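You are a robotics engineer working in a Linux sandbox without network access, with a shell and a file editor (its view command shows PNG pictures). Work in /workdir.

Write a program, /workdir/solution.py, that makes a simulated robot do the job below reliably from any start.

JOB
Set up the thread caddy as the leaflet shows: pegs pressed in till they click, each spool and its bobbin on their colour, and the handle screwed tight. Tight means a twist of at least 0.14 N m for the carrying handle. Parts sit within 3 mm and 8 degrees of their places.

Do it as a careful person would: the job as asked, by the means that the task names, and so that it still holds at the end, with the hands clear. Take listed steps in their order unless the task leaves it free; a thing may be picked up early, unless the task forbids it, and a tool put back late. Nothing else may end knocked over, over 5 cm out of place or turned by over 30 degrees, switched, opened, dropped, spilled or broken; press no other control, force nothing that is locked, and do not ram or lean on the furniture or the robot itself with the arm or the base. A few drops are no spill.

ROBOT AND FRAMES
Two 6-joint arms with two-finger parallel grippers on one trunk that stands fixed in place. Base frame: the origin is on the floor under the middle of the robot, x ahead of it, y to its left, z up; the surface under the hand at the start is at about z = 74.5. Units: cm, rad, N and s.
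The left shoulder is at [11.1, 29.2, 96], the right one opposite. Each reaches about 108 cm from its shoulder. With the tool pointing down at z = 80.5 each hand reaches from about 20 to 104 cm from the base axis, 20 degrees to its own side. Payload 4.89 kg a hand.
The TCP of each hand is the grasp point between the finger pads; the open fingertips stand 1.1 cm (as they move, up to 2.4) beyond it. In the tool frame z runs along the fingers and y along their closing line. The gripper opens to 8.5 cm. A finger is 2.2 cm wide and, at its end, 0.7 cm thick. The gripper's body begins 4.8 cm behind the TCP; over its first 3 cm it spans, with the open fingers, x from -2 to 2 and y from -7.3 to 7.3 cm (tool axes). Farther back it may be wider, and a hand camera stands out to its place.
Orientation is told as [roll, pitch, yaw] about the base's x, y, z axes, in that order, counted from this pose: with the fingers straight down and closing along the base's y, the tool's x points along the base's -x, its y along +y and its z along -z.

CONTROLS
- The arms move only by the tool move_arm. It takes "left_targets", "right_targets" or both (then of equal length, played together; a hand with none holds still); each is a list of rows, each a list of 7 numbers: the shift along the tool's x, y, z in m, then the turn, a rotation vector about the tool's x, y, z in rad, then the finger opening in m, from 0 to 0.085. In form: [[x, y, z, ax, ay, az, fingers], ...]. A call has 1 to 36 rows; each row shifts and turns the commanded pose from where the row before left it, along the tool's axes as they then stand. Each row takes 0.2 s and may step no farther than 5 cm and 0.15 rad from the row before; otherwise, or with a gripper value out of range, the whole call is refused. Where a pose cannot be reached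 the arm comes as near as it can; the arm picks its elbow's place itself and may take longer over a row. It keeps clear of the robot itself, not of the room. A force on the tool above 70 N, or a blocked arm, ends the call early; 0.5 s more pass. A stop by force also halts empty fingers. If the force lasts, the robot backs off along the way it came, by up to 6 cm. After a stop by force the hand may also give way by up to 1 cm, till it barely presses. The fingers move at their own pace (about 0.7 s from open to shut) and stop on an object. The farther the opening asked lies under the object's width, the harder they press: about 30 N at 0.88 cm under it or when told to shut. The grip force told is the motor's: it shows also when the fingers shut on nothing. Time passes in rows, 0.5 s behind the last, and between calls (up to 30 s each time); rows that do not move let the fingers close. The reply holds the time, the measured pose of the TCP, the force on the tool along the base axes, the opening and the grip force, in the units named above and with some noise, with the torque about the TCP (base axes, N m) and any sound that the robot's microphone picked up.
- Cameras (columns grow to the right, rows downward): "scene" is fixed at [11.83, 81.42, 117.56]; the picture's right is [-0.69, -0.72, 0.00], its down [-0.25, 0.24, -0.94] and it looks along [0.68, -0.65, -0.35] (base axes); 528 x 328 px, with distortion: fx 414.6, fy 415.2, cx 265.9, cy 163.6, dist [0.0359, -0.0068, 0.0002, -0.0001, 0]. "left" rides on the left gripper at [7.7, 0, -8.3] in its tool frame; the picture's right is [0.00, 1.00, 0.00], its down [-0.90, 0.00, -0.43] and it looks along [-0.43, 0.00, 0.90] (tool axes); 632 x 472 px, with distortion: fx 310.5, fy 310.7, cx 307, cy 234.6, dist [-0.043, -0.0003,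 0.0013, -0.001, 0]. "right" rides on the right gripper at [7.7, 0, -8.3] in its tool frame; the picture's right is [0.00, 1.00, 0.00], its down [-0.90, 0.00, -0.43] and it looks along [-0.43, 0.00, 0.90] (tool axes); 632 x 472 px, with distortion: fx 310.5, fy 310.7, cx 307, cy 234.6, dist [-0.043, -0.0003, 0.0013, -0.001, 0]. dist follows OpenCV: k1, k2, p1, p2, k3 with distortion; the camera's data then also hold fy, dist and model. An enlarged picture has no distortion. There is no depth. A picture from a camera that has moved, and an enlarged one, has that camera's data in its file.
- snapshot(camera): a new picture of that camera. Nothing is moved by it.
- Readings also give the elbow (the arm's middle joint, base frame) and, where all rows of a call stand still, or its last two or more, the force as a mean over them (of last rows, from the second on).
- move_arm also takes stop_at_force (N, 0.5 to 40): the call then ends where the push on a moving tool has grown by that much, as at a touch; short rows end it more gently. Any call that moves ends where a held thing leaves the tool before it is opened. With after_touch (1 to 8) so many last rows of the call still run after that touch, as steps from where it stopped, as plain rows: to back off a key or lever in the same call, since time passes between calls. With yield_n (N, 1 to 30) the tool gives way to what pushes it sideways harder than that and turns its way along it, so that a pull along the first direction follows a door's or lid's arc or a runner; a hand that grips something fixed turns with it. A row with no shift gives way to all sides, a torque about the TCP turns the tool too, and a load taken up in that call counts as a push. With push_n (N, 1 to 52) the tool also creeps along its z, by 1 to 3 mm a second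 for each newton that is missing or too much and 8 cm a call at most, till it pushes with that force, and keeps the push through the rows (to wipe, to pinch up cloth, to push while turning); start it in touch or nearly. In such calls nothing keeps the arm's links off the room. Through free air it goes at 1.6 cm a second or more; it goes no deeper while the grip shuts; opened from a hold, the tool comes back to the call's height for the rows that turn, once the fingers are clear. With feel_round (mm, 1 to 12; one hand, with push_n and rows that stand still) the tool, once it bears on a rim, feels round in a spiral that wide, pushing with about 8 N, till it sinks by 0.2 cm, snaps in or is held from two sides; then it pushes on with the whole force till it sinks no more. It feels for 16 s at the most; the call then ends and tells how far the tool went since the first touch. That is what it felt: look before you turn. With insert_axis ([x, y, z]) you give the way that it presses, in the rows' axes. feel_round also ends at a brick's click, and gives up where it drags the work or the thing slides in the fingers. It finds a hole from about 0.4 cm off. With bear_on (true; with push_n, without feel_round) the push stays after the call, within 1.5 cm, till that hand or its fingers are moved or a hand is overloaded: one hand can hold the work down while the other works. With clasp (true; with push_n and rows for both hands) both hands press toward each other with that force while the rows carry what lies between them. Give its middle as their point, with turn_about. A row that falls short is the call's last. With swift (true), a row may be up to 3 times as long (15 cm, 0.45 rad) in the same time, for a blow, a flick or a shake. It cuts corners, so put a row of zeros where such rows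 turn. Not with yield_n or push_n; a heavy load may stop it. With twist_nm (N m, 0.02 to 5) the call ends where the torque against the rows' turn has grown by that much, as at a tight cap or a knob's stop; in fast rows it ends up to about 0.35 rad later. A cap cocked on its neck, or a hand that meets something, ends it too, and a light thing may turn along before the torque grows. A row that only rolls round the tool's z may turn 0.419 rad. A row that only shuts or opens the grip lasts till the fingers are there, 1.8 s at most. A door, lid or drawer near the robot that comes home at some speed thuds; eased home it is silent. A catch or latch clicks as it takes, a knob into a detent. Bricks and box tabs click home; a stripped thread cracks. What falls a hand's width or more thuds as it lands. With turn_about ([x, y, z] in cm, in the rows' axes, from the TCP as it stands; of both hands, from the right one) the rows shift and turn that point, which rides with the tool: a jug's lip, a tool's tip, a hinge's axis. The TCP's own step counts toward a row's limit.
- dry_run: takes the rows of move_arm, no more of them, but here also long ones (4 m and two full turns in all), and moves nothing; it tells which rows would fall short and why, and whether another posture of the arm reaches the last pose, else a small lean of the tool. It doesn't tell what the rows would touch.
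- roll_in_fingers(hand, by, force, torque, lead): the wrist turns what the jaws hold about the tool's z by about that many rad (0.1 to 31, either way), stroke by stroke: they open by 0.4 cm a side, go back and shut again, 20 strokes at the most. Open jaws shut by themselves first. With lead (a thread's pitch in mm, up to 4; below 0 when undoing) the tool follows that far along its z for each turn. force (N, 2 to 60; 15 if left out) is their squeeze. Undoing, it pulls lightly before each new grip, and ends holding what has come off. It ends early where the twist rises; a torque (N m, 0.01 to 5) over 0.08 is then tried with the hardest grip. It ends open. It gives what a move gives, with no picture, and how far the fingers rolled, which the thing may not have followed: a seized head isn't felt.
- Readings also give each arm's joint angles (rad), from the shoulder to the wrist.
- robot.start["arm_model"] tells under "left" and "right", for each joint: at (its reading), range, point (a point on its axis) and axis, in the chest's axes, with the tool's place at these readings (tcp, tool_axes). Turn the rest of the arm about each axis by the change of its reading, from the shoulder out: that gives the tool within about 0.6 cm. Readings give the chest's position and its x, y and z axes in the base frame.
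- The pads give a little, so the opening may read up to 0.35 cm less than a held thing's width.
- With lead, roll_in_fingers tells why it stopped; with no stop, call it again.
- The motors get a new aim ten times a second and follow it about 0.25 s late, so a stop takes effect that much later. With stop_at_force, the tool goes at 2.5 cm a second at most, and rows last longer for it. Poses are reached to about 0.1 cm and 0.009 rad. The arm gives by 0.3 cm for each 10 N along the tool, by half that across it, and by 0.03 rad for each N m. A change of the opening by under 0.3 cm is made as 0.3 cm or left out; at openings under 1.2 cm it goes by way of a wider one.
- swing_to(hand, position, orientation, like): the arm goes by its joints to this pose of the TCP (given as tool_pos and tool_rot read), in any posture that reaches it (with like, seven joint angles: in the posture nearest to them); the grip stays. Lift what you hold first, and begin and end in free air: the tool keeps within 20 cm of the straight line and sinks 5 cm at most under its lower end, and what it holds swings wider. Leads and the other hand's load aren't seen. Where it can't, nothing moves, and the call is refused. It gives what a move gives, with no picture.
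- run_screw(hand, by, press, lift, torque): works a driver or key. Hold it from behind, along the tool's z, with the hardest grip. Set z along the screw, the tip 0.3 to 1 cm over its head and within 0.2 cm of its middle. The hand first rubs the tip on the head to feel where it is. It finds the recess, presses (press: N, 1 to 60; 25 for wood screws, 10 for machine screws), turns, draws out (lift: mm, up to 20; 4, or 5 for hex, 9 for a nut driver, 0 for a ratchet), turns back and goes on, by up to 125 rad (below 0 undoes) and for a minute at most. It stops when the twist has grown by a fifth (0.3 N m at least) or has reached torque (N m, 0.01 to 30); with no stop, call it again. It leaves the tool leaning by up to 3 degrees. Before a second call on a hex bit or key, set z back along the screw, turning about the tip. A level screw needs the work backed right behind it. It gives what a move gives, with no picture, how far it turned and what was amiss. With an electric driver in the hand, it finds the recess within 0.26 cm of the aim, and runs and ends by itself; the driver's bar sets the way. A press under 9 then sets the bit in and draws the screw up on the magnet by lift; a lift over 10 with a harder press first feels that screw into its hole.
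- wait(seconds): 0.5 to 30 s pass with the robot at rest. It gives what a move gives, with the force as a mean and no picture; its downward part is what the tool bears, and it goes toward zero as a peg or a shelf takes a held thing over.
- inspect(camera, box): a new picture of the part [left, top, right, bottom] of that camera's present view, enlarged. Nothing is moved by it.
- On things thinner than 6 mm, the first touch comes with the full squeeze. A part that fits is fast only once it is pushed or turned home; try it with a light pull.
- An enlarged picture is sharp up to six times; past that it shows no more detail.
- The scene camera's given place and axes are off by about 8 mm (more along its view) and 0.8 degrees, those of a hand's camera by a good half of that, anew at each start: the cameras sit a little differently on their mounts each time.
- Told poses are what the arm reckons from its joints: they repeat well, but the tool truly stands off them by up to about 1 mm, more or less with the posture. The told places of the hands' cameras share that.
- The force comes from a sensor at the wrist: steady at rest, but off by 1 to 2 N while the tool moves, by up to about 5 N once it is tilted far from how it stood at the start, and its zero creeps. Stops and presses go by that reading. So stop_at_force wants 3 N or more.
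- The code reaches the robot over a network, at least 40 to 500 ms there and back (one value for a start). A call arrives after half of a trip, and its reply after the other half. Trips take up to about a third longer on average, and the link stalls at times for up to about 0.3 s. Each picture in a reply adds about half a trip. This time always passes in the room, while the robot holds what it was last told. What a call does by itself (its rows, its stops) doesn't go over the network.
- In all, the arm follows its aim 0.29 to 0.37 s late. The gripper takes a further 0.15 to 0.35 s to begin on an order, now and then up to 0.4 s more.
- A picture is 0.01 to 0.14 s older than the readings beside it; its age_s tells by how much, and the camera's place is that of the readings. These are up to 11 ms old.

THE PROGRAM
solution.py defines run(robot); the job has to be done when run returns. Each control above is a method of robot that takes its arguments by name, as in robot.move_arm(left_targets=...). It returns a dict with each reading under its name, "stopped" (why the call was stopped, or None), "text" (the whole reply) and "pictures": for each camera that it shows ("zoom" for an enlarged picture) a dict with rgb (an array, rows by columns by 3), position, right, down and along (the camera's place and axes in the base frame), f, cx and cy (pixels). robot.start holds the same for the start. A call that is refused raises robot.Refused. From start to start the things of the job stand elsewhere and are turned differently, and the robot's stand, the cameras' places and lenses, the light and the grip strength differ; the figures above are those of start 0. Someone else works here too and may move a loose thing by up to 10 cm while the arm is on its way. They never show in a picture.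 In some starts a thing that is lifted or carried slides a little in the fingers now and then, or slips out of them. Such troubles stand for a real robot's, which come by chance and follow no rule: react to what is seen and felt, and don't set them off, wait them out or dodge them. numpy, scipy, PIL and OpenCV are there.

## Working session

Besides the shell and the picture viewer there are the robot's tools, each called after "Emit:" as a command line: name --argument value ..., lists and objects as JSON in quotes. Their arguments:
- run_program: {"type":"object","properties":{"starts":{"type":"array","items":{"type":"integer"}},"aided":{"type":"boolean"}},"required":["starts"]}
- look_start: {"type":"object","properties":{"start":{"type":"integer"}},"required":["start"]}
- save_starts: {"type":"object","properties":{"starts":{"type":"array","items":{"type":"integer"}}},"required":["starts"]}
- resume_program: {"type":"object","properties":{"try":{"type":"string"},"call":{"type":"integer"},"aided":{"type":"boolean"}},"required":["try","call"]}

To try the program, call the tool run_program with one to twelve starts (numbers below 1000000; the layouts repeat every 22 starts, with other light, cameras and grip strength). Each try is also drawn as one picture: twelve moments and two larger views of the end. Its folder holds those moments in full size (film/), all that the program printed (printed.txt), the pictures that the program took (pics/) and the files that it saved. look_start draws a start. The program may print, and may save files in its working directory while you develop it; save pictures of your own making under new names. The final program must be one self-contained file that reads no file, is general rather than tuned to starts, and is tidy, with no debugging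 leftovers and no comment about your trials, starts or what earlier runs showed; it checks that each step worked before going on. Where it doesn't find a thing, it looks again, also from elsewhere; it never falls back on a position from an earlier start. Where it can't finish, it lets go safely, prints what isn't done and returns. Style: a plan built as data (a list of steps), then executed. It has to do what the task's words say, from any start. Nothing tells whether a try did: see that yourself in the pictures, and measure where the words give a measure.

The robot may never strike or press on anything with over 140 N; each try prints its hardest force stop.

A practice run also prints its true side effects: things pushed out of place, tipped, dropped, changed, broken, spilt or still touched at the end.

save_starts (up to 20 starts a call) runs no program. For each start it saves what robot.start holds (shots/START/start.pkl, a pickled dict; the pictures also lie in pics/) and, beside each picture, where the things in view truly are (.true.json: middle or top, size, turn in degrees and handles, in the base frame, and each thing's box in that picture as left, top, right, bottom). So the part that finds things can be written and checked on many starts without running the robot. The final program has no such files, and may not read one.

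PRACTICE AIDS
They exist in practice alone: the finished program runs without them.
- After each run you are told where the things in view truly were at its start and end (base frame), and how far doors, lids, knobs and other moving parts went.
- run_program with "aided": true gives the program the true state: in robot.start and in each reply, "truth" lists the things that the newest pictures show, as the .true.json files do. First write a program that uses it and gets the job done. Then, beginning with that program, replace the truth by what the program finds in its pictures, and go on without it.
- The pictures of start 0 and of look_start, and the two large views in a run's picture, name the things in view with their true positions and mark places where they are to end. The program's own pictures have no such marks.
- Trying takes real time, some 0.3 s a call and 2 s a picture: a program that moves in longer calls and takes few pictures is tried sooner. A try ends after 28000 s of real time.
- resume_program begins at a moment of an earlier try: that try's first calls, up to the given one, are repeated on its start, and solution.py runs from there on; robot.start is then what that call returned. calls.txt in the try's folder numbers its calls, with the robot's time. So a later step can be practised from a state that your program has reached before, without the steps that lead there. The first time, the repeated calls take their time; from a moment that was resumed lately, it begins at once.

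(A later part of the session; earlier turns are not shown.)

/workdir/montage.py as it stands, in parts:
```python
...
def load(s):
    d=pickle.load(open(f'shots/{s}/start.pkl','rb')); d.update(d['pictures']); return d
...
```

View /workdir/v/m0.png

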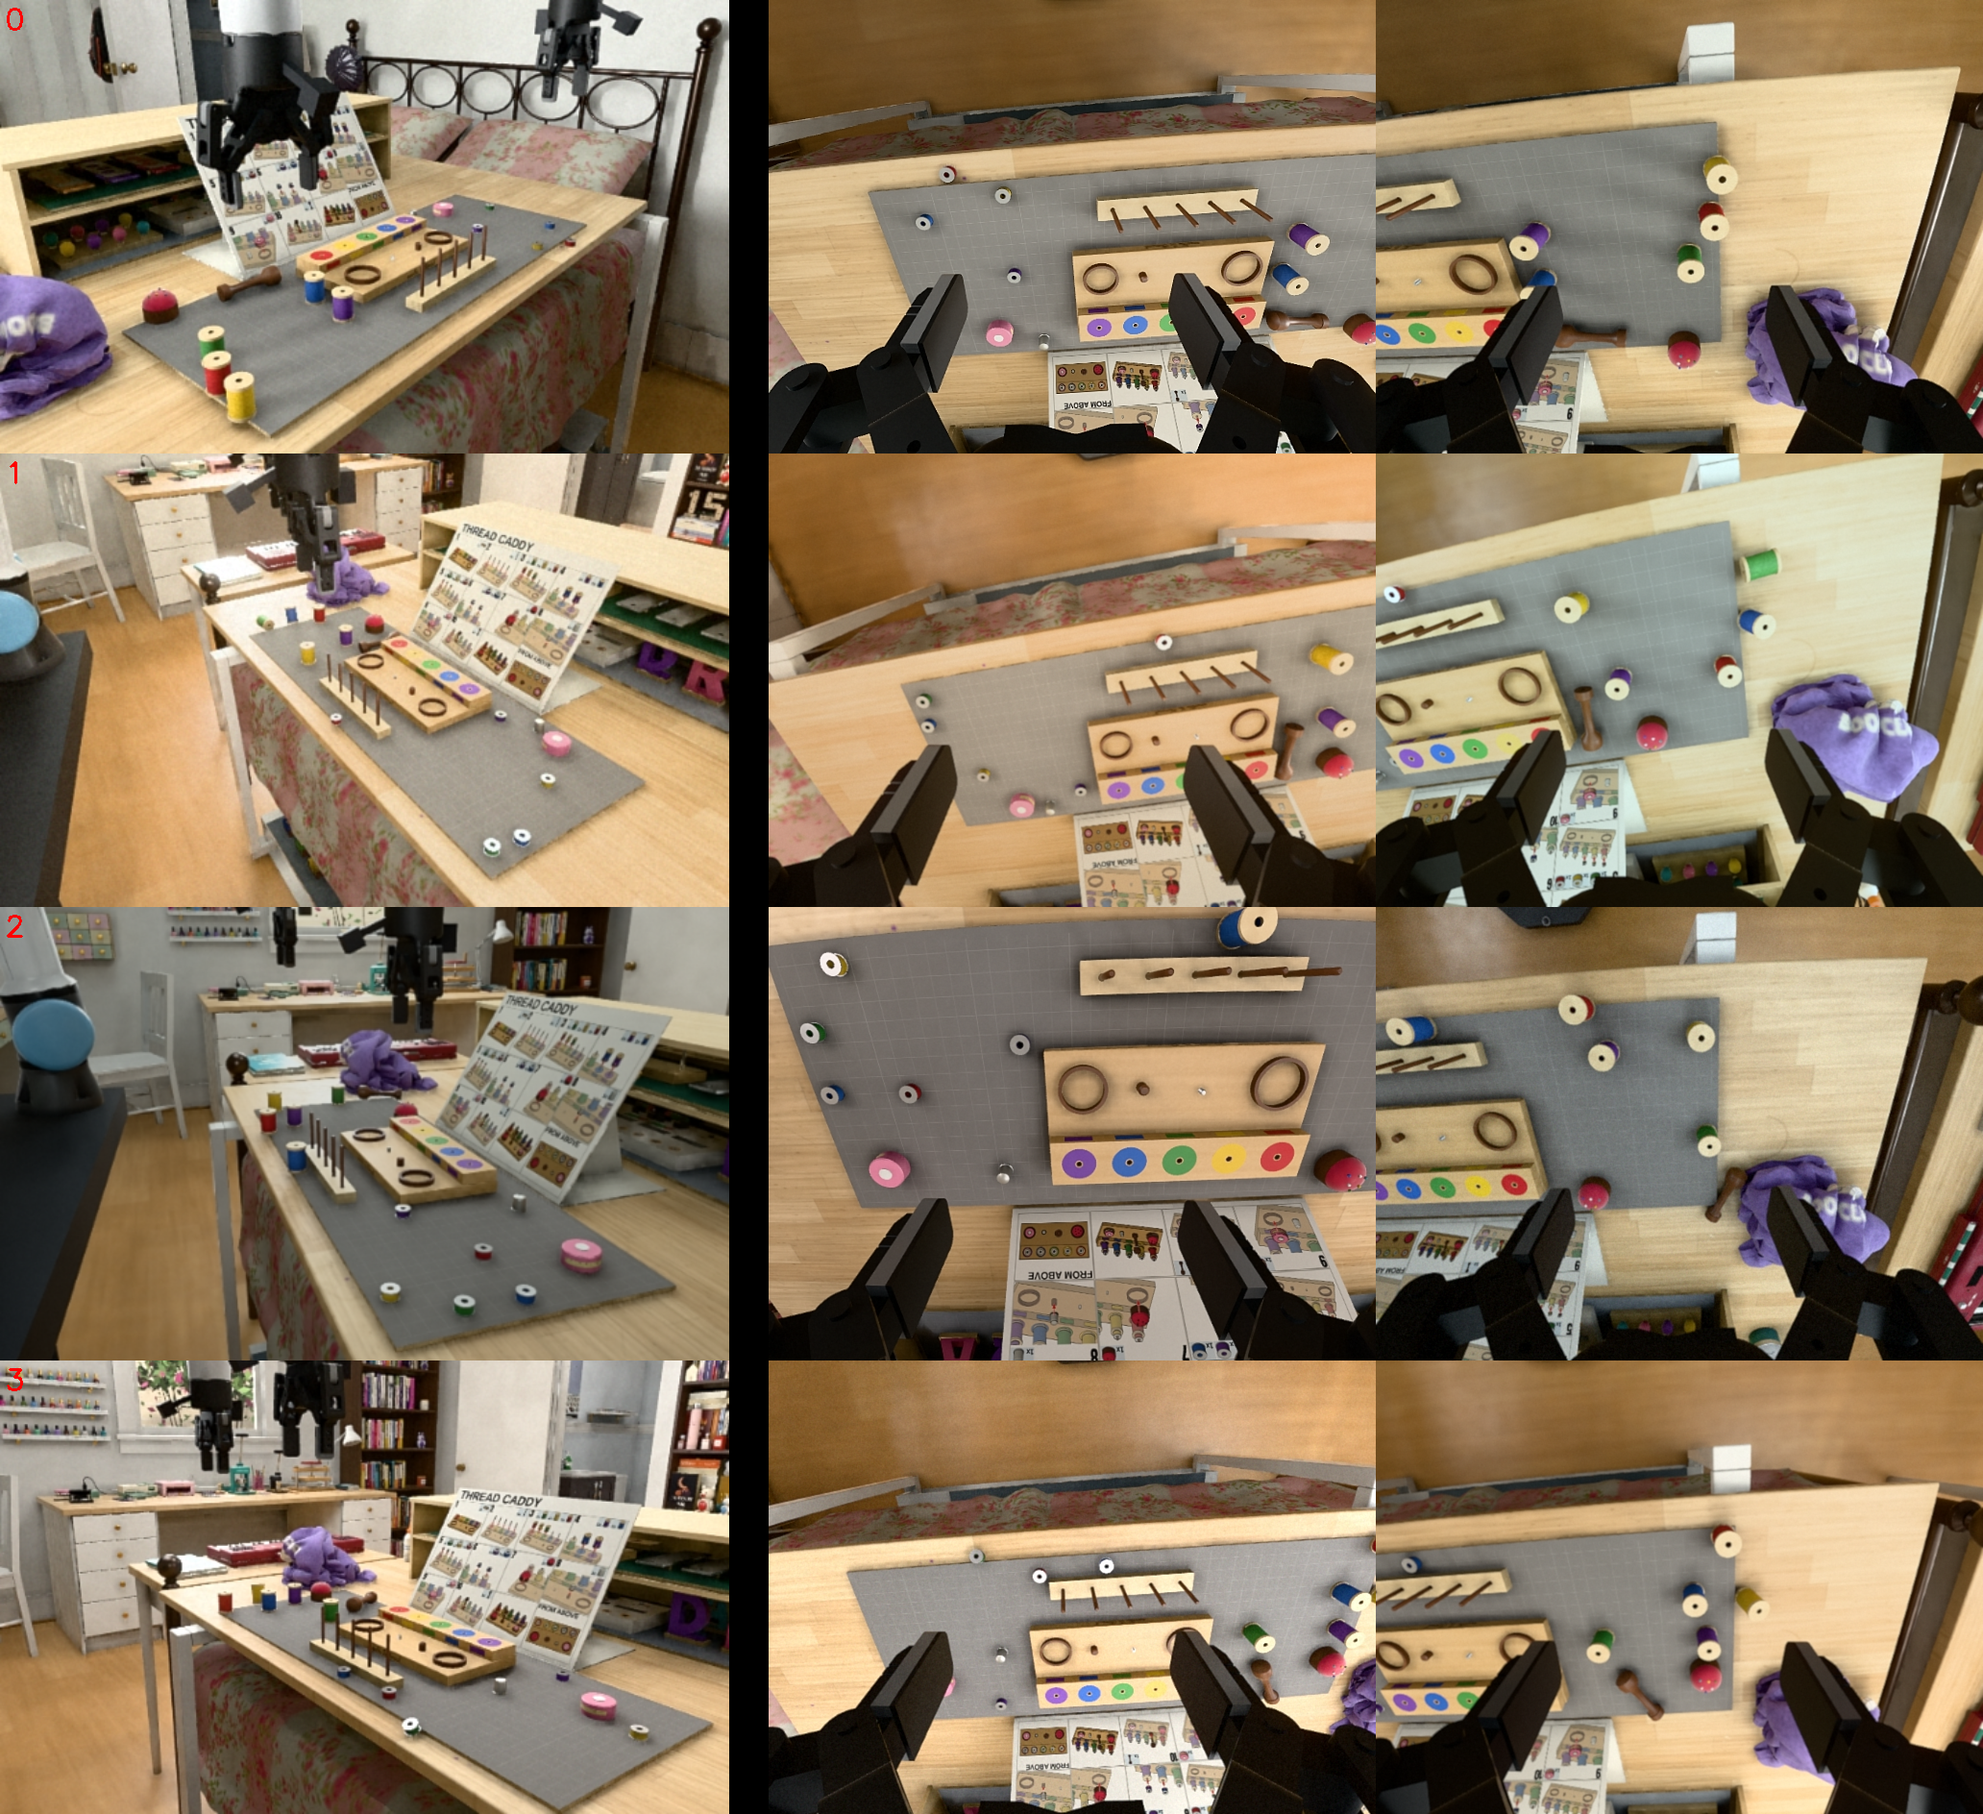

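```bash
cd /workdir; cat > tr.py <<'E'
import json,glob
for s in range(24):
    T={}
    for c in('scene','right','left'):
        for t in json.load(open(f'shots/{s}/pics/000_{c}.true.json'))['things']:
            T[(t['name'],tuple(t['centre']))]=t
    print('---',s)
    print('; '.join(f"{t['name'].replace(' spool','S').replace(' bobbin','B')} {t['centre'][0]},{t['centre'][1]},{t['centre'][2]}"+(f" TILT{t['tilt']} yaw {t['yaw']}" if t['tilt'] else '')+(f" y{t['yaw']}" if 'peg' in t['name'] else '') for t in T.values()))
E
python3 tr.py
```

```text
--- 0
redS 65.6,53.8,77.4; redB 59.4,-19.9,75.1; yellowS 60.0,54.2,77.4; yellowB 62.2,-12.4,75.8; greenS 71.4,51.2,77.4; greenB 81.9,-25.2,75.8; blueS 75.4,31.3,77.4; blueB 66.3,-24.1,75.8; purpleS 68.2,31.7,77.4; purpleB 75.6,-11.8,75.8; pincushion 87.6,50.7,77.2; thimble 89.6,-7.6,76.4; tape measure 87.4,-15.2,76.3; spool peg 62.6,20.5,79.4 y-85.0; spool peg 63.0,16.0,79.4 y-85.0; spool peg 63.3,11.5,79.4 y-85.0
--- 1
redS 71.6,47.4,77.4; redB 60.7,2.2,75.8; yellowS 62.5,26.8,77.4; yellowB 85.8,-26.6,75.8; greenS 57.7,50.7,76.0 TILT90 yaw -164.0; greenB 70.4,-34.3,75.8; blueS 64.9,50.8,77.0 TILT17 yaw 115.0; blueB 75.2,-34.4,75.8; purpleS 73.5,31.9,77.4; purpleB 89.3,-9.1,75.8; pincushion 82.8,36.4,77.2; thimble 93.5,-14.7,76.4; tape measure 92.9,-20.0,76.3; spool peg 63.5,14.1,79.4 y-80.0; spool peg 64.4,9.6,79.4 y-80.0; spool peg 65.2,5.2,79.4 y-80.0
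--- 2
redS 44.3,28.1,77.4; redB 62.7,-27.4,75.8; yellowS 47.7,43.0,77.4; yellowB 49.3,-32.5,75.8; greenS 62.3,44.7,77.4; greenB 55.8,-36.8,75.8; blueS 46.2,6.5,77.4; blueB 62.8,-36.8,75.8; purpleS 49.9,30.9,77.4; purpleB 57.1,-14.3,75.8; pincushion 72.3,26.7,77.2; thimble 73.3,-17.2,76.4; tape measure 72.8,-32.0,76.3; spool peg 49.8,11.8,79.4 y-87.0; spool peg 50.0,7.3,79.4 y-87.0; spool peg 50.2,2.9,79.4 y-87.0
--- 3
redS 61.0,42.5,77.4; redB 66.5,-10.9,75.8; yellowS 70.2,46.9,77.0 TILT16 yaw -124.0; yellowB 86.7,-36.6,75.8; greenS 77.0,25.4,77.4; greenB 63.6,-20.2,75.5 TILT24 yaw -45.0; blueS 69.3,38.9,77.4; blueB 64.8,-0.8,75.8; purpleS 76.4,41.1,77.4; purpleB 93.5,-19.2,75.8; pincushion 83.1,41.2,77.2; thimble 81.3,-18.0,76.4; tape measure 88.0,-29.6,76.3; spool peg 67.3,10.6,79.4 y-86.0; spool peg 67.6,6.1,79.4 y-86.0; spool peg 67.9,1.7,79.4 y-86.0
--- 4
redS 46.7,29.8,77.4; redB 56.5,0.4,75.8; yellowS 50.0,40.4,77.4; yellowB 53.6,-17.0,75.6 TILT44 yaw -24.0; greenS 46.4,23.0,77.4; greenB 60.7,-26.2,75.8; blueS 58.8,36.7,77.4; blueB 65.0,-18.9,75.8; purpleS 53.7,54.0,77.4; purpleB 76.1,20.7,75.8; pincushion 67.2,55.8,77.2; thimble 68.0,-1.5,76.4; tape measure 77.9,-8.8,76.3; spool peg 49.8,24.3,79.4 y-77.0; spool peg 50.8,19.9,79.4 y-77.0; spool peg 51.8,15.5,79.4 y-77.0
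--- 5
redS 55.0,21.6,77.4; redB 42.6,-34.0,75.8; yellowS 59.2,39.6,76.7; yellowB 44.2,-15.6,75.8; greenS 55.7,12.2,77.4; greenB 51.3,-37.2,75.8; blueS 62.1,10.0,77.4; blueB 37.8,-42.4,75.8; purpleS 66.4,23.1,77.4; purpleB 63.6,-29.6,75.8; pincushion 78.0,19.4,77.2; thimble 67.8,-32.5,76.4; tape measure 59.9,-47.3,76.3; spool peg 52.4,2.5,79.4 y-104.0; spool peg 51.3,-1.9,79.4 y-104.0; spool peg 50.3,-6.3,79.4 y-104.0
--- 6
redS 55.5,5.6,77.4; redB 47.0,-32.0,75.8; yellowS 63.5,20.0,77.4; yellowB 40.8,-40.8,75.8; greenS 57.0,19.9,77.4; greenB 35.6,-52.5,75.8; blueS 63.4,5.3,77.4; blueB 41.1,-35.7,75.8; purpleS 52.6,-1.3,77.4; purpleB 71.3,-32.8,75.8; pincushion 81.6,2.3,77.2; thimble 68.7,-47.7,76.4; tape measure 60.7,-51.8,76.3; spool peg 51.4,-8.0,79.4 y-105.0; spool peg 50.2,-12.3,79.4 y-105.0; spool peg 49.1,-16.7,79.4 y-105.0
--- 7
redS 82.2,24.6,77.4; redB 57.1,-28.4,75.8; yellowS 62.9,4.7,77.4; yellowB 60.3,-40.8,75.8; greenS 69.4,14.8,77.4; greenB 62.2,-26.0,75.8; blueS 68.2,2.1,77.4; blueB 51.0,-30.6,75.5 TILT27 yaw 95.0; purpleS 70.1,27.1,77.4; purpleB 75.7,-39.8,75.8; pincushion 96.2,8.1,77.1 TILT17 yaw -137.0; thimble 60.9,-34.2,76.4; tape measure 78.5,-48.8,76.3; spool peg 63.9,-2.7,79.4 y-104.0; spool peg 62.8,-7.0,79.4 y-104.0; spool peg 61.8,-11.4,79.4 y-104.0
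--- 8
redS 52.6,9.6,77.4; redB 58.5,-38.2,75.8; yellowS 73.2,23.8,77.4; yellowB 46.5,-19.0,75.8; greenS 66.6,11.2,77.4; greenB 45.1,-25.3,75.8; blueS 77.8,30.8,77.4; blueB 50.5,-27.4,75.8; purpleS 60.6,38.7,76.0 TILT90 yaw -8.0; purpleB 55.1,-30.8,75.8; pincushion 87.4,12.6,77.0 TILT13 yaw -21.0; thimble 69.9,-32.2,76.4; tape measure 70.6,-44.0,76.3; spool peg 55.0,1.3,79.4 y-102.0; spool peg 54.1,-3.1,79.4 y-102.0; spool peg 53.2,-7.5,79.4 y-102.0
--- 9
redS 74.0,35.5,77.4; redB 80.8,-31.2,75.8; yellowS 61.2,51.0,77.4; yellowB 76.0,-33.2,75.8; greenS 53.7,43.3,77.4; greenB 65.1,-11.3,75.1; blueS 69.7,43.0,77.4; blueB 89.9,-17.6,75.8; purpleS 61.4,11.4,77.4; purpleB 90.0,-9.7,75.8; pincushion 80.1,46.0,77.2; thimble 88.2,-5.4,76.4; tape measure 97.2,-15.3,76.3; spool peg 64.8,17.5,79.4 y-77.0; spool peg 65.8,13.1,79.4 y-77.0; spool peg 66.8,8.7,79.4 y-77.0
--- 10
redS 54.4,29.1,77.4; redB 75.8,-18.2,75.8; yellowS 50.7,21.8,77.4; yellowB 58.9,-19.6,75.8; greenS 56.5,44.0,77.4; greenB 77.0,-29.6,75.8; blueS 46.5,33.1,77.4; blueB 61.1,6.7,75.8; purpleS 64.0,43.8,77.4; purpleB 67.2,-6.9,75.8; pincushion 75.2,40.1,77.2; thimble 80.5,-5.0,76.4; tape measure 87.5,-21.7,76.3; spool peg 54.5,17.6,79.4 y-77.0; spool peg 55.5,13.2,79.4 y-77.0; spool peg 56.5,8.8,79.4 y-77.0
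--- 11
redS 72.4,20.9,77.4; redB 53.3,-38.7,75.1; yellowS 72.6,31.5,77.4; yellowB 61.7,-50.0,75.1; greenS 58.1,17.9,77.4; greenB 56.1,-25.7,75.8; blueS 56.3,8.4,77.4; blueB 67.8,-35.1,75.8; purpleS 66.0,27.1,77.4; purpleB 69.1,-26.6,75.8; pincushion 83.8,32.2,77.2; thimble 75.5,-32.1,76.4; tape measure 76.7,-39.3,76.3; spool peg 60.9,3.1,79.4 y-92.0; spool peg 60.8,-1.4,79.4 y-92.0; spool peg 60.6,-5.9,79.4 y-92.0
--- 12
redS 65.8,48.8,77.4; redB 60.9,3.0,75.5 TILT25 yaw -1.0; yellowS 64.7,32.6,77.4; yellowB 67.0,-26.0,75.8; greenS 57.8,53.0,77.0 TILT15 yaw 13.0; greenB 70.2,-10.1,75.8; blueS 66.0,43.2,77.4; blueB 80.6,-18.4,75.8; purpleS 76.9,52.4,77.4; purpleB 95.6,-12.7,75.8; pincushion 87.9,41.7,77.2; thimble 70.9,5.6,76.4; tape measure 90.5,-28.1,76.3; spool peg 65.5,17.7,79.4 y-85.0; spool peg 65.9,13.2,79.4 y-85.0; spool peg 66.3,8.7,79.4 y-85.0
--- 13
redS 71.8,28.8,77.4; redB 51.0,-18.0,75.5 TILT27 yaw 7.0; yellowS 58.5,3.5,77.4; yellowB 58.8,-41.1,75.8; greenS 62.9,17.5,77.4; greenB 53.7,-43.1,75.8; blueS 60.1,32.0,77.4; blueB 57.8,-23.5,75.8; purpleS 71.7,20.6,77.4; purpleB 73.0,-33.1,75.8; pincushion 87.0,16.3,77.2; thimble 81.5,-35.9,76.4; tape measure 74.1,-45.7,76.3; spool peg 58.0,-1.5,79.4 y-94.0; spool peg 57.6,-6.0,79.4 y-94.0; spool peg 57.3,-10.5,79.4 y-94.0
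--- 14
redS 83.7,15.5,77.4; redB 61.4,-42.1,75.8; yellowS 73.6,31.0,77.4; yellowB 54.7,-51.3,75.5 TILT27 yaw -159.0; greenS 82.6,25.9,77.4; greenB 73.3,-42.3,75.8; blueS 64.9,14.8,77.4; blueB 71.3,-49.8,75.8; purpleS 63.4,7.7,77.4; purpleB 88.3,-31.8,75.8; pincushion 90.4,23.6,77.2; thimble 75.8,-35.6,76.4; tape measure 81.8,-49.7,76.3; spool peg 66.7,-1.5,79.4 y-97.0; spool peg 66.2,-6.0,79.4 y-97.0; spool peg 65.6,-10.4,79.4 y-97.0
--- 15
redS 69.5,20.2,77.4; redB 63.3,-25.1,75.8; yellowS 68.5,29.0,77.4; yellowB 64.9,-15.4,75.8; greenS 87.8,25.0,77.4; greenB 72.0,-40.0,75.8; blueS 65.8,11.2,77.4; blueB 66.4,-42.0,75.8; purpleS 76.6,38.1,77.4; purpleB 86.5,-20.6,75.8; pincushion 91.1,33.7,77.2; thimble 74.2,-21.7,76.4; tape measure 84.2,-33.4,76.3; spool peg 69.1,9.3,79.4 y-98.0; spool peg 68.5,4.8,79.4 y-98.0; spool peg 67.9,0.3,79.4 y-98.0
--- 16
redS 66.9,57.7,76.0 TILT90 yaw -4.0; redB 61.2,-23.3,75.8; yellowS 54.9,57.0,76.0 TILT90 yaw 8.0; yellowB 69.2,-24.5,75.8; greenS 51.8,25.8,77.4; greenB 54.2,-22.3,75.8; blueS 56.2,33.0,77.4; blueB 49.8,-16.2,75.5 TILT30 yaw 20.0; purpleS 66.9,35.5,77.4; purpleB 80.4,-0.7,75.8; pincushion 79.2,52.0,77.2; thimble 76.0,-11.7,76.4; tape measure 81.3,-22.0,76.3; spool peg 54.5,20.1,79.4 y-89.0; spool peg 54.7,15.6,79.4 y-89.0; spool peg 54.8,11.1,79.4 y-89.0
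--- 17
redS 61.2,29.0,77.4; redB 63.9,-1.7,75.8; yellowS 54.7,37.7,77.4; yellowB 85.7,-31.5,75.8; greenS 58.8,21.9,77.4; greenB 64.4,-14.8,75.1; blueS 70.9,29.8,77.4; blueB 71.2,-0.5,75.8; purpleS 70.2,49.4,77.4; purpleB 90.7,-13.9,75.8; pincushion 80.7,30.0,77.2; thimble 94.9,-4.7,76.4; tape measure 98.5,-19.3,76.3; spool peg 64.0,14.5,79.4 y-77.0; spool peg 65.1,10.1,79.4 y-77.0; spool peg 66.1,5.7,79.4 y-77.0
--- 18
redS 62.4,29.7,77.4; redB 58.6,-34.8,75.8; yellowS 62.6,39.3,76.7; yellowB 47.7,-20.1,75.8; greenS 49.6,24.1,77.4; greenB 42.6,-44.9,75.8; blueS 46.9,16.8,77.4; blueB 60.6,-44.9,75.8; purpleS 67.8,21.7,77.4; purpleB 67.9,-30.3,75.8; pincushion 76.0,19.4,77.2; thimble 74.7,-25.6,76.4; tape measure 71.7,-43.1,76.3; spool peg 49.9,2.8,79.4 y-94.0; spool peg 49.6,-1.7,79.4 y-94.0; spool peg 49.3,-6.2,79.4 y-94.0
--- 19
redS 71.8,46.7,77.4; redB 60.9,-4.2,75.8; yellowS 70.8,41.5,77.4; yellowB 76.3,-29.2,75.8; greenS 74.7,35.1,77.4; greenB 60.8,-12.5,75.4 TILT26 yaw 34.0; blueS 58.1,36.8,77.4; blueB 69.0,-33.5,75.8; purpleS 67.7,54.9,76.0 TILT90 yaw 23.0; purpleB 89.5,-11.3,75.8; pincushion 78.0,51.2,77.2; thimble 79.4,-13.3,76.4; tape measure 89.3,-28.3,76.3; spool peg 62.4,16.4,79.4 y-81.0; spool peg 63.0,11.9,79.4 y-81.0; spool peg 63.7,7.5,79.4 y-81.0
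--- 20
redS 60.8,29.1,77.4; redB 65.4,-28.6,75.8; yellowS 46.3,52.0,76.0 TILT90 yaw -3.0; yellowB 60.5,-28.8,75.8; greenS 61.3,44.5,77.4; greenB 70.2,-29.0,75.8; blueS 51.5,23.8,77.4; blueB 55.9,-6.8,75.8; purpleS 62.7,54.9,76.7; purpleB 73.7,-11.8,75.8; pincushion 70.2,35.3,77.2; thimble 82.2,-15.7,76.4; tape measure 81.6,-23.6,76.3; spool peg 54.5,14.4,79.4 y-86.0; spool peg 54.8,9.9,79.4 y-86.0; spool peg 55.1,5.4,79.4 y-86.0
--- 21
redS 42.4,58.5,77.4; redB 48.5,-4.7,75.8; yellowS 42.3,49.5,77.4; yellowB 45.3,7.6,75.5 TILT24 yaw -87.0; greenS 52.9,49.3,77.4; greenB 72.1,-16.4,75.8; blueS 51.8,59.6,77.4; blueB 51.7,-18.9,75.8; purpleS 56.0,55.0,77.4; purpleB 63.0,0.5,75.8; pincushion 68.1,55.7,77.2; thimble 73.5,-1.8,76.4; tape measure 74.3,-7.4,76.3; spool peg 48.3,25.3,79.4 y-80.0; spool peg 49.1,20.8,79.4 y-80.0; spool peg 49.8,16.4,79.4 y-80.0
--- 22
redS 65.6,53.8,77.4; redB 59.4,-19.9,75.1; yellowS 60.0,54.2,77.4; yellowB 62.2,-12.4,75.8; greenS 71.4,51.2,77.4; greenB 81.9,-25.2,75.8; blueS 75.4,31.3,77.4; blueB 66.3,-24.1,75.8; purpleS 68.2,31.7,77.4; purpleB 75.6,-11.8,75.8; pincushion 87.6,50.8,77.2; thimble 89.6,-7.6,76.4; tape measure 87.4,-15.2,76.3; spool peg 62.6,20.5,79.4 y-85.0; spool peg 63.0,16.0,79.4 y-85.0; spool peg 63.3,11.5,79.4 y-85.0
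--- 23
redS 71.6,47.4,77.4; redB 60.7,2.2,75.8; yellowS 62.5,26.8,77.4; yellowB 85.8,-26.6,75.8; greenS 57.7,50.7,76.0 TILT90 yaw -164.0; greenB 70.4,-34.3,75.8; blueS 64.9,50.8,77.0 TILT17 yaw 115.0; blueB 75.2,-34.4,75.8; purpleS 73.5,31.9,77.4; purpleB 89.3,-9.1,75.8; pincushion 82.8,36.4,77.2; thimble 93.5,-14.7,76.4; tape measure 92.9,-20.0,76.3; spool peg 63.5,14.1,79.4 y-80.0; spool peg 64.4,9.6,79.4 y-80.0; spool peg 65.2,5.2,79.4 y-80.0
```

```bash
cd /workdir; cat > solution.py <<'E'
import numpy as np, cv2
def run(robot):
    for i,box in enumerate([[0,0,528,328]]):
        pass
    r=robot.inspect(camera='scene',box=[290,20,450,190])
    cv2.imwrite('leaf_a.png',r['pictures']['zoom']['rgb'][:,:,::-1])
    print(r['text'])
    print({k:(v if k!='rgb' else v.shape) for k,v in r['pictures']['zoom'].items()})
E
```

```text
(no output)
```

Emit:
run_program --starts '[1]' --aided true

```text
start 1: the program ran to its end; ended at 0 s after 1 calls; force stops 0; side effects: none; picture: runs/003_start1/film.png
truly, at the start (base frame, cm): red spool middle [71.6, 47.4, 77.4], turned -164.0 degrees; red bobbin middle [60.7, 2.2, 75.8], turned 71.0 degrees; yellow spool middle [62.5, 26.8, 77.4], turned 86.0 degrees; yellow bobbin middle [85.8, -26.6, 75.8], turned 61.0 degrees; green spool middle [57.7, 50.7, 76.0], turned -164.0 degrees; green bobbin middle [70.4, -34.3, 75.8], turned 45.0 degrees; blue spool middle [64.9, 50.8, 77.0], turned 115.0 degrees; blue bobbin middle [75.2, -34.4, 75.8], turned 136.0 degrees; purple spool middle [73.5, 31.9, 77.4], turned -42.0 degrees; purple bobbin middle [89.3, -9.1, 75.8], turned 2.0 degrees; pincushion middle [82.8, 36.4, 77.2], turned 38.0 degrees; thimble middle [93.5, -14.7, 76.4], turned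 -167.0 degrees; tape measure middle [92.9, -20.0, 76.3], turned -153.0 degrees; spool peg middle [63.5, 14.1, 79.4], turned -80.0 degrees; spool peg middle [64.4, 9.6, 79.4], turned -80.0 degrees; spool peg middle [65.2, 5.2, 79.4], turned -80.0 degrees
truly, at the end (base frame, cm): red spool middle [71.6, 47.4, 77.4], turned -164.0 degrees; red bobbin middle [60.7, 2.2, 75.8], turned 71.0 degrees; yellow spool middle [62.5, 26.8, 77.4], turned 86.0 degrees; yellow bobbin middle [85.8, -26.6, 75.8], turned 61.0 degrees; green spool middle [57.7, 50.7, 76.0], turned -164.0 degrees; green bobbin middle [70.4, -34.3, 75.8], turned 45.0 degrees; blue spool middle [64.9, 50.8, 77.0], turned 115.0 degrees; blue bobbin middle [75.2, -34.4, 75.8], turned 136.0 degrees; purple spool middle [73.5, 31.9, 77.4], turned -42.0 degrees; purple bobbin middle [89.3, -9.1, 75.8], turned 2.0 degrees; pincushion middle [82.8, 36.4, 77.2], turned 38.0 degrees; thimble middle [93.5, -14.7, 76.4], turned -167.0 degrees; tape measure middle [92.9, -20.0, 76.3], turned -153.0 degrees; spool peg middle [63.5, 14.1, 79.4], turned -80.0 degrees; spool peg middle [64.4, 9.6, 79.4], turned -80.0 degrees; spool peg middle [65.2, 5.2, 79.4], turned -80.0 degrees
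1.94 times; it has an f, cx and cy of its own
{'position': array([ 38.2 , -71.2 , 130.66]), 'right': array([ 0.9272, -0.3746,  0.    ]), 'down': array([-0.1939, -0.48  , -0.8555]), 'along': array([ 0.3205,  0.7933, -0.5177]), 'f': 709.2, 'cx': 63.2, 'cy': 277.0, 'age_s': 0.101, 'rgb': (328, 528, 3)}
```

```bash
cd /workdir; ls runs/003_start1 runs/003_start1/*; cat runs/003_start1/printed.txt | head -50; cat runs/003_start1/calls.txt
cat > lib0.py <<'E'
import numpy as np, cv2
from scipy.spatial.transform import Rotation as Rot
R0=np.diag([-1.,1.,-1.])
def Rof(rpy): return Rot.from_euler('xyz',rpy).as_matrix()@R0
class Arm:
    def __init__(s,robot,side):
        s.robot=robot; s.side=side; s.upd(robot.start); s.gap=min(8.5,robot.start[side+'_finger_gap'])
        s.cp=s.p.copy(); s.cR=s.R.copy()
    def upd(s,r):
        s.r=r; s.p=np.array(r[s.side+'_tool_pos'],float); s.R=Rof(r[s.side+'_tool_rot'])
    def rows(s,p,R,gap,step=4.0,ang=0.14):
        p=np.array(p,float)
        rv=Rot.from_matrix(s.cR.T@R).as_rotvec()
        n=max(1,int(np.ceil(max(np.linalg.norm(p-s.cp)/step,np.linalg.norm(rv)/ang))))
        d=(p-s.cp)/n; out=[]; Rc=s.cR.copy()
        for i in range(n):
            out.append(list(Rc.T@d/100)+list(rv/n)+[gap/100])
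            Rc=Rc@Rot.from_rotvec(rv/n).as_matrix()
        s.cp=p; s.cR=R
        return out
    def go(s,p,R=None,gap=None,step=4.0,**kw):
        if R is None: R=s.cR
        if gap is not None: s.gap=gap
        rows=s.rows(p,R,s.gap,step)
        for i in range(0,len(rows),36):
            r=s.robot.move_arm(**{s.side+'_targets':[[float(x) for x in w] for w in rows[i:i+36]]},**kw)
            s.upd(r)
            if r['stopped']:
                s.cp=s.p.copy(); s.cR=s.R.copy(); break
        return r
def save(name,pic): cv2.imwrite(name+'.png',np.ascontiguousarray(pic['rgb'][:,:,::-1]))
E
cat lib0.py > solution.py; cat >> solution.py <<'E'
def run(robot):
    A=Arm(robot,'right')
    r=A.go([72,6,108],Rof([0,-0.65,0.1]))
    print(r['text'], r['pictures'].keys())
    r=robot.snapshot(camera='right'); print(r['text'])
    save('a0',r['pictures']['right'])
    r=robot.snapshot(camera='scene')
E
```

```text
runs/003_start1/calls.txt
runs/003_start1/film.png
runs/003_start1/leaf_a.png
runs/003_start1/printed.txt
runs/003_start1/solution.py

runs/003_start1:
calls.txt
film
film.png
leaf_a.png
pics
printed.txt
solution.py

runs/003_start1/film:
00_0s.png
01_0s.png
02_0s.png
03_0s.png
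04_0s.png
05_0s.png
06_0s.png
07_0s.png
08_0s.png
09_0s.png
10_0s.png
11_0s.png

runs/003_start1/pics:
000_left.json
000_left.png
000_right.json
000_right.png
000_scene.json
000_scene.png
001_zoom.json
001_zoom.png
1.94 times; it has an f, cx and cy of its own
{'position': array([ 38.2 , -71.2 , 130.66]), 'right': array([ 0.9272, -0.3746,  0.    ]), 'down': array([-0.1939, -0.48  , -0.8555]), 'along': array([ 0.3205,  0.7933, -0.5177]), 'f': 709.2, 'cx': 63.2, 'cy': 277.0, 'age_s': 0.101, 'rgb': (328, 528, 3)}
1 0.1 s inspect
```

Emit:
run_program --starts '[0]' --aided true

```text
start 0: the program ran to its end; ended at 3 s after 3 calls; force stops 0; side effects: none; picture: runs/004_start0/film.png
truly, at the start (base frame, cm): red spool middle [65.6, 53.8, 77.4], turned -105.0 degrees; red bobbin middle [59.4, -19.9, 75.1], turned -117.0 degrees; yellow spool middle [60.0, 54.2, 77.4], turned 124.0 degrees; yellow bobbin middle [62.2, -12.4, 75.8], turned 118.0 degrees; green spool middle [71.4, 51.2, 77.4], turned 126.0 degrees; green bobbin middle [81.9, -25.2, 75.8], turned -22.0 degrees; blue spool middle [75.4, 31.3, 77.4], turned -14.0 degrees; blue bobbin middle [66.3, -24.1, 75.8], turned -115.0 degrees; purple spool middle [68.2, 31.7, 77.4], turned 20.0 degrees; purple bobbin middle [75.6, -11.8, 75.8], turned 33.0 degrees; pincushion middle [87.6, 50.7, 77.2], turned 143.0 degrees; thimble middle [89.6, -7.6, 76.4], turned -127.0 degrees; tape measure middle [87.4, -15.2, 76.3], turned 137.0 degrees; spool peg middle [62.6, 20.5, 79.4], turned -85.0 degrees; spool peg middle [63.0, 16.0, 79.4], turned -85.0 degrees; spool peg middle [63.3, 11.5, 79.4], turned -85.0 degrees
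truly, at the end (base frame, cm): red spool middle [65.6, 53.8, 77.4], turned -105.0 degrees; red bobbin middle [59.4, -19.9, 75.1], turned -117.0 degrees; yellow spool middle [60.0, 54.2, 77.4], turned 124.0 degrees; yellow bobbin middle [62.2, -12.4, 75.8], turned 118.0 degrees; green spool middle [71.4, 51.2, 77.4], turned 126.0 degrees; green bobbin middle [81.9, -25.2, 75.8], turned -22.0 degrees; blue spool middle [75.4, 31.3, 77.4], turned -14.0 degrees; blue bobbin middle [66.3, -24.1, 75.8], turned -115.0 degrees; purple spool middle [68.2, 31.7, 77.4], turned 20.0 degrees; purple bobbin middle [75.6, -11.8, 75.8], turned 33.0 degrees; pincushion middle [87.6, 50.7, 77.2], turned 143.0 degrees; thimble middle [89.6, -7.6, 76.4], turned -127.0 degrees; tape measure middle [87.4, -15.2, 76.3], turned 137.0 degrees; spool peg middle [62.6, 20.5, 79.4], turned -85.0 degrees; spool peg middle [63.0, 16.0, 79.4], turned -85.0 degrees; spool peg middle [63.3, 11.5, 79.4], turned -85.0 degrees
clock: 1.9
left_tool_pos: [59.12, 48.73, 100.83]
left_tool_rot: [0.0, 0.0, 0.0]
left_ft_force: [0.0, -0.1, -0.1]
left_moment: [0.01, 0.0, 0.0]
left_finger_gap: 8.51
left_gripper_force: 0.0
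left_joint angles: [-0.379, 0.115, 0.0, 1.798, 1.915, 1.571, -0.379]
left_elbow: [10.8, 43.18, 138.18]
right_tool_pos: [71.93, 6.02, 108.05]
right_tool_rot: [-0.002, -0.648, 0.098]
right_ft_force: [-0.9, -1.2, -0.7]
right_moment: [0.13, -0.18, 0.09]
right_finger_gap: 8.51
right_gripper_force: 0.0
right_joint angles: [0.543, 0.546, 0.0, 1.297, 2.442, 1.836, 0.365]
right_elbow: [24.61, -30.01, 132.33]
right joints allow a turn about the tool's z of: [2.618, -3.316]
chest position: [0.02, -0.01, 96.03]
chest axes: [[1.0, 0.0001, 0.0], [-0.0001, 1.0, 0.0], [0.0, 0.0, 1.0]] dict_keys([])
taken
```

View /workdir/runs/004_start0/a0.png

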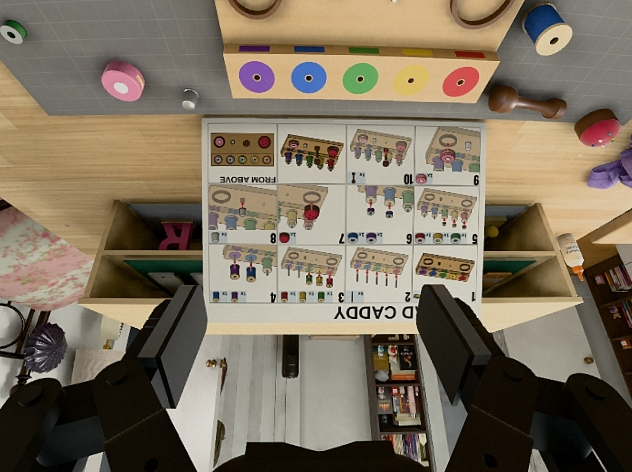

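View /workdir/runs/004_start0/film.png

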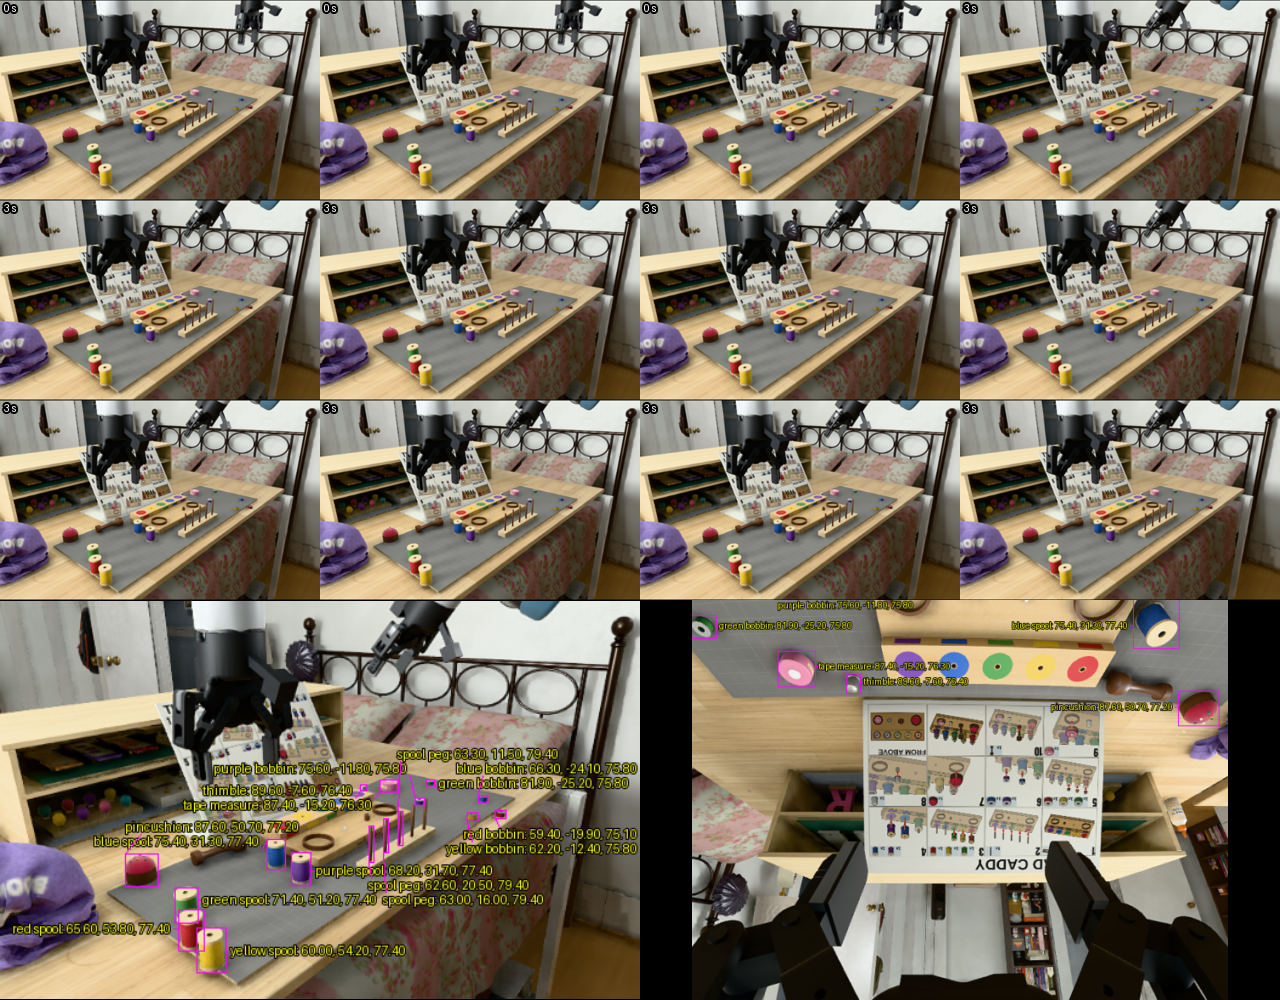

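```bash
cd /workdir; cat lib0.py > solution.py; cat >> solution.py <<'E'
def run(robot):
    A=Arm(robot,'right')
    r=A.go([72,6,108],Rof([0,-0.65,0.1]))
    xs=[207,277,346,416,482]; ys=[123,184,244,303]
    ims=[]
    for j in (2,1,0):
        row=[]
        for i in (3,2,1,0):
            cx=(xs[i]+xs[i+1])/2; cy=(ys[j]+ys[j+1])/2
            r=robot.inspect(camera='right',box=[int(cx-44),int(cy-33),int(cx+44),int(cy+33)])
            row.append(r['pictures']['zoom']['rgb'][::-1,::-1])
        ims.append(row)
    for j in range(3):
        cv2.imwrite(f'leaf{j}.png',np.vstack([np.hstack(ims[j][:2]),np.hstack(ims[j][2:])])[:,:,::-1])
    r=robot.inspect(camera='right',box=[200,270,490,325]); save('title',r['pictures']['zoom'])
E
```

```text
(no output)
```

Emit:
run_program --starts '[0]'

```text
start 0: the program ran to its end; ended at 9 s after 14 calls; force stops 0; side effects: none; picture: runs/005_start0/film.png
truly, at the start (base frame, cm): red spool middle [65.6, 53.8, 77.4], turned -105.0 degrees; red bobbin middle [59.4, -19.9, 75.1], turned -117.0 degrees; yellow spool middle [60.0, 54.2, 77.4], turned 124.0 degrees; yellow bobbin middle [62.2, -12.4, 75.8], turned 118.0 degrees; green spool middle [71.4, 51.2, 77.4], turned 126.0 degrees; green bobbin middle [81.9, -25.2, 75.8], turned -22.0 degrees; blue spool middle [75.4, 31.3, 77.4], turned -14.0 degrees; blue bobbin middle [66.3, -24.1, 75.8], turned -115.0 degrees; purple spool middle [68.2, 31.7, 77.4], turned 20.0 degrees; purple bobbin middle [75.6, -11.8, 75.8], turned 33.0 degrees; pincushion middle [87.6, 50.7, 77.2], turned 143.0 degrees; thimble middle [89.6, -7.6, 76.4], turned -127.0 degrees; tape measure middle [87.4, -15.2, 76.3], turned 137.0 degrees; spool peg middle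 [62.6, 20.5, 79.4], turned -85.0 degrees; spool peg middle [63.0, 16.0, 79.4], turned -85.0 degrees; spool peg middle [63.3, 11.5, 79.4], turned -85.0 degrees
truly, at the end (base frame, cm): red spool middle [65.6, 53.8, 77.4], turned -105.0 degrees; red bobbin middle [59.4, -19.9, 75.1], turned -117.0 degrees; yellow spool middle [60.0, 54.2, 77.4], turned 124.0 degrees; yellow bobbin middle [62.2, -12.4, 75.8], turned 118.0 degrees; green spool middle [71.4, 51.2, 77.4], turned 126.0 degrees; green bobbin middle [81.9, -25.2, 75.8], turned -22.0 degrees; blue spool middle [75.4, 31.3, 77.4], turned -14.0 degrees; blue bobbin middle [66.3, -24.1, 75.8], turned -115.0 degrees; purple spool middle [68.2, 31.7, 77.4], turned 20.0 degrees; purple bobbin middle [75.6, -11.8, 75.8], turned 33.0 degrees; pincushion middle [87.6, 50.7, 77.2], turned 143.0 degrees; thimble middle [89.6, -7.6, 76.4], turned -127.0 degrees; tape measure middle [87.4, -15.2, 76.3], turned 137.0 degrees; spool peg middle [62.6, 20.5, 79.4], turned -85.0 degrees; spool peg middle [63.0, 16.0, 79.4], turned -85.0 degrees; spool peg middle [63.3, 11.5, 79.4], turned -85.0 degrees
```

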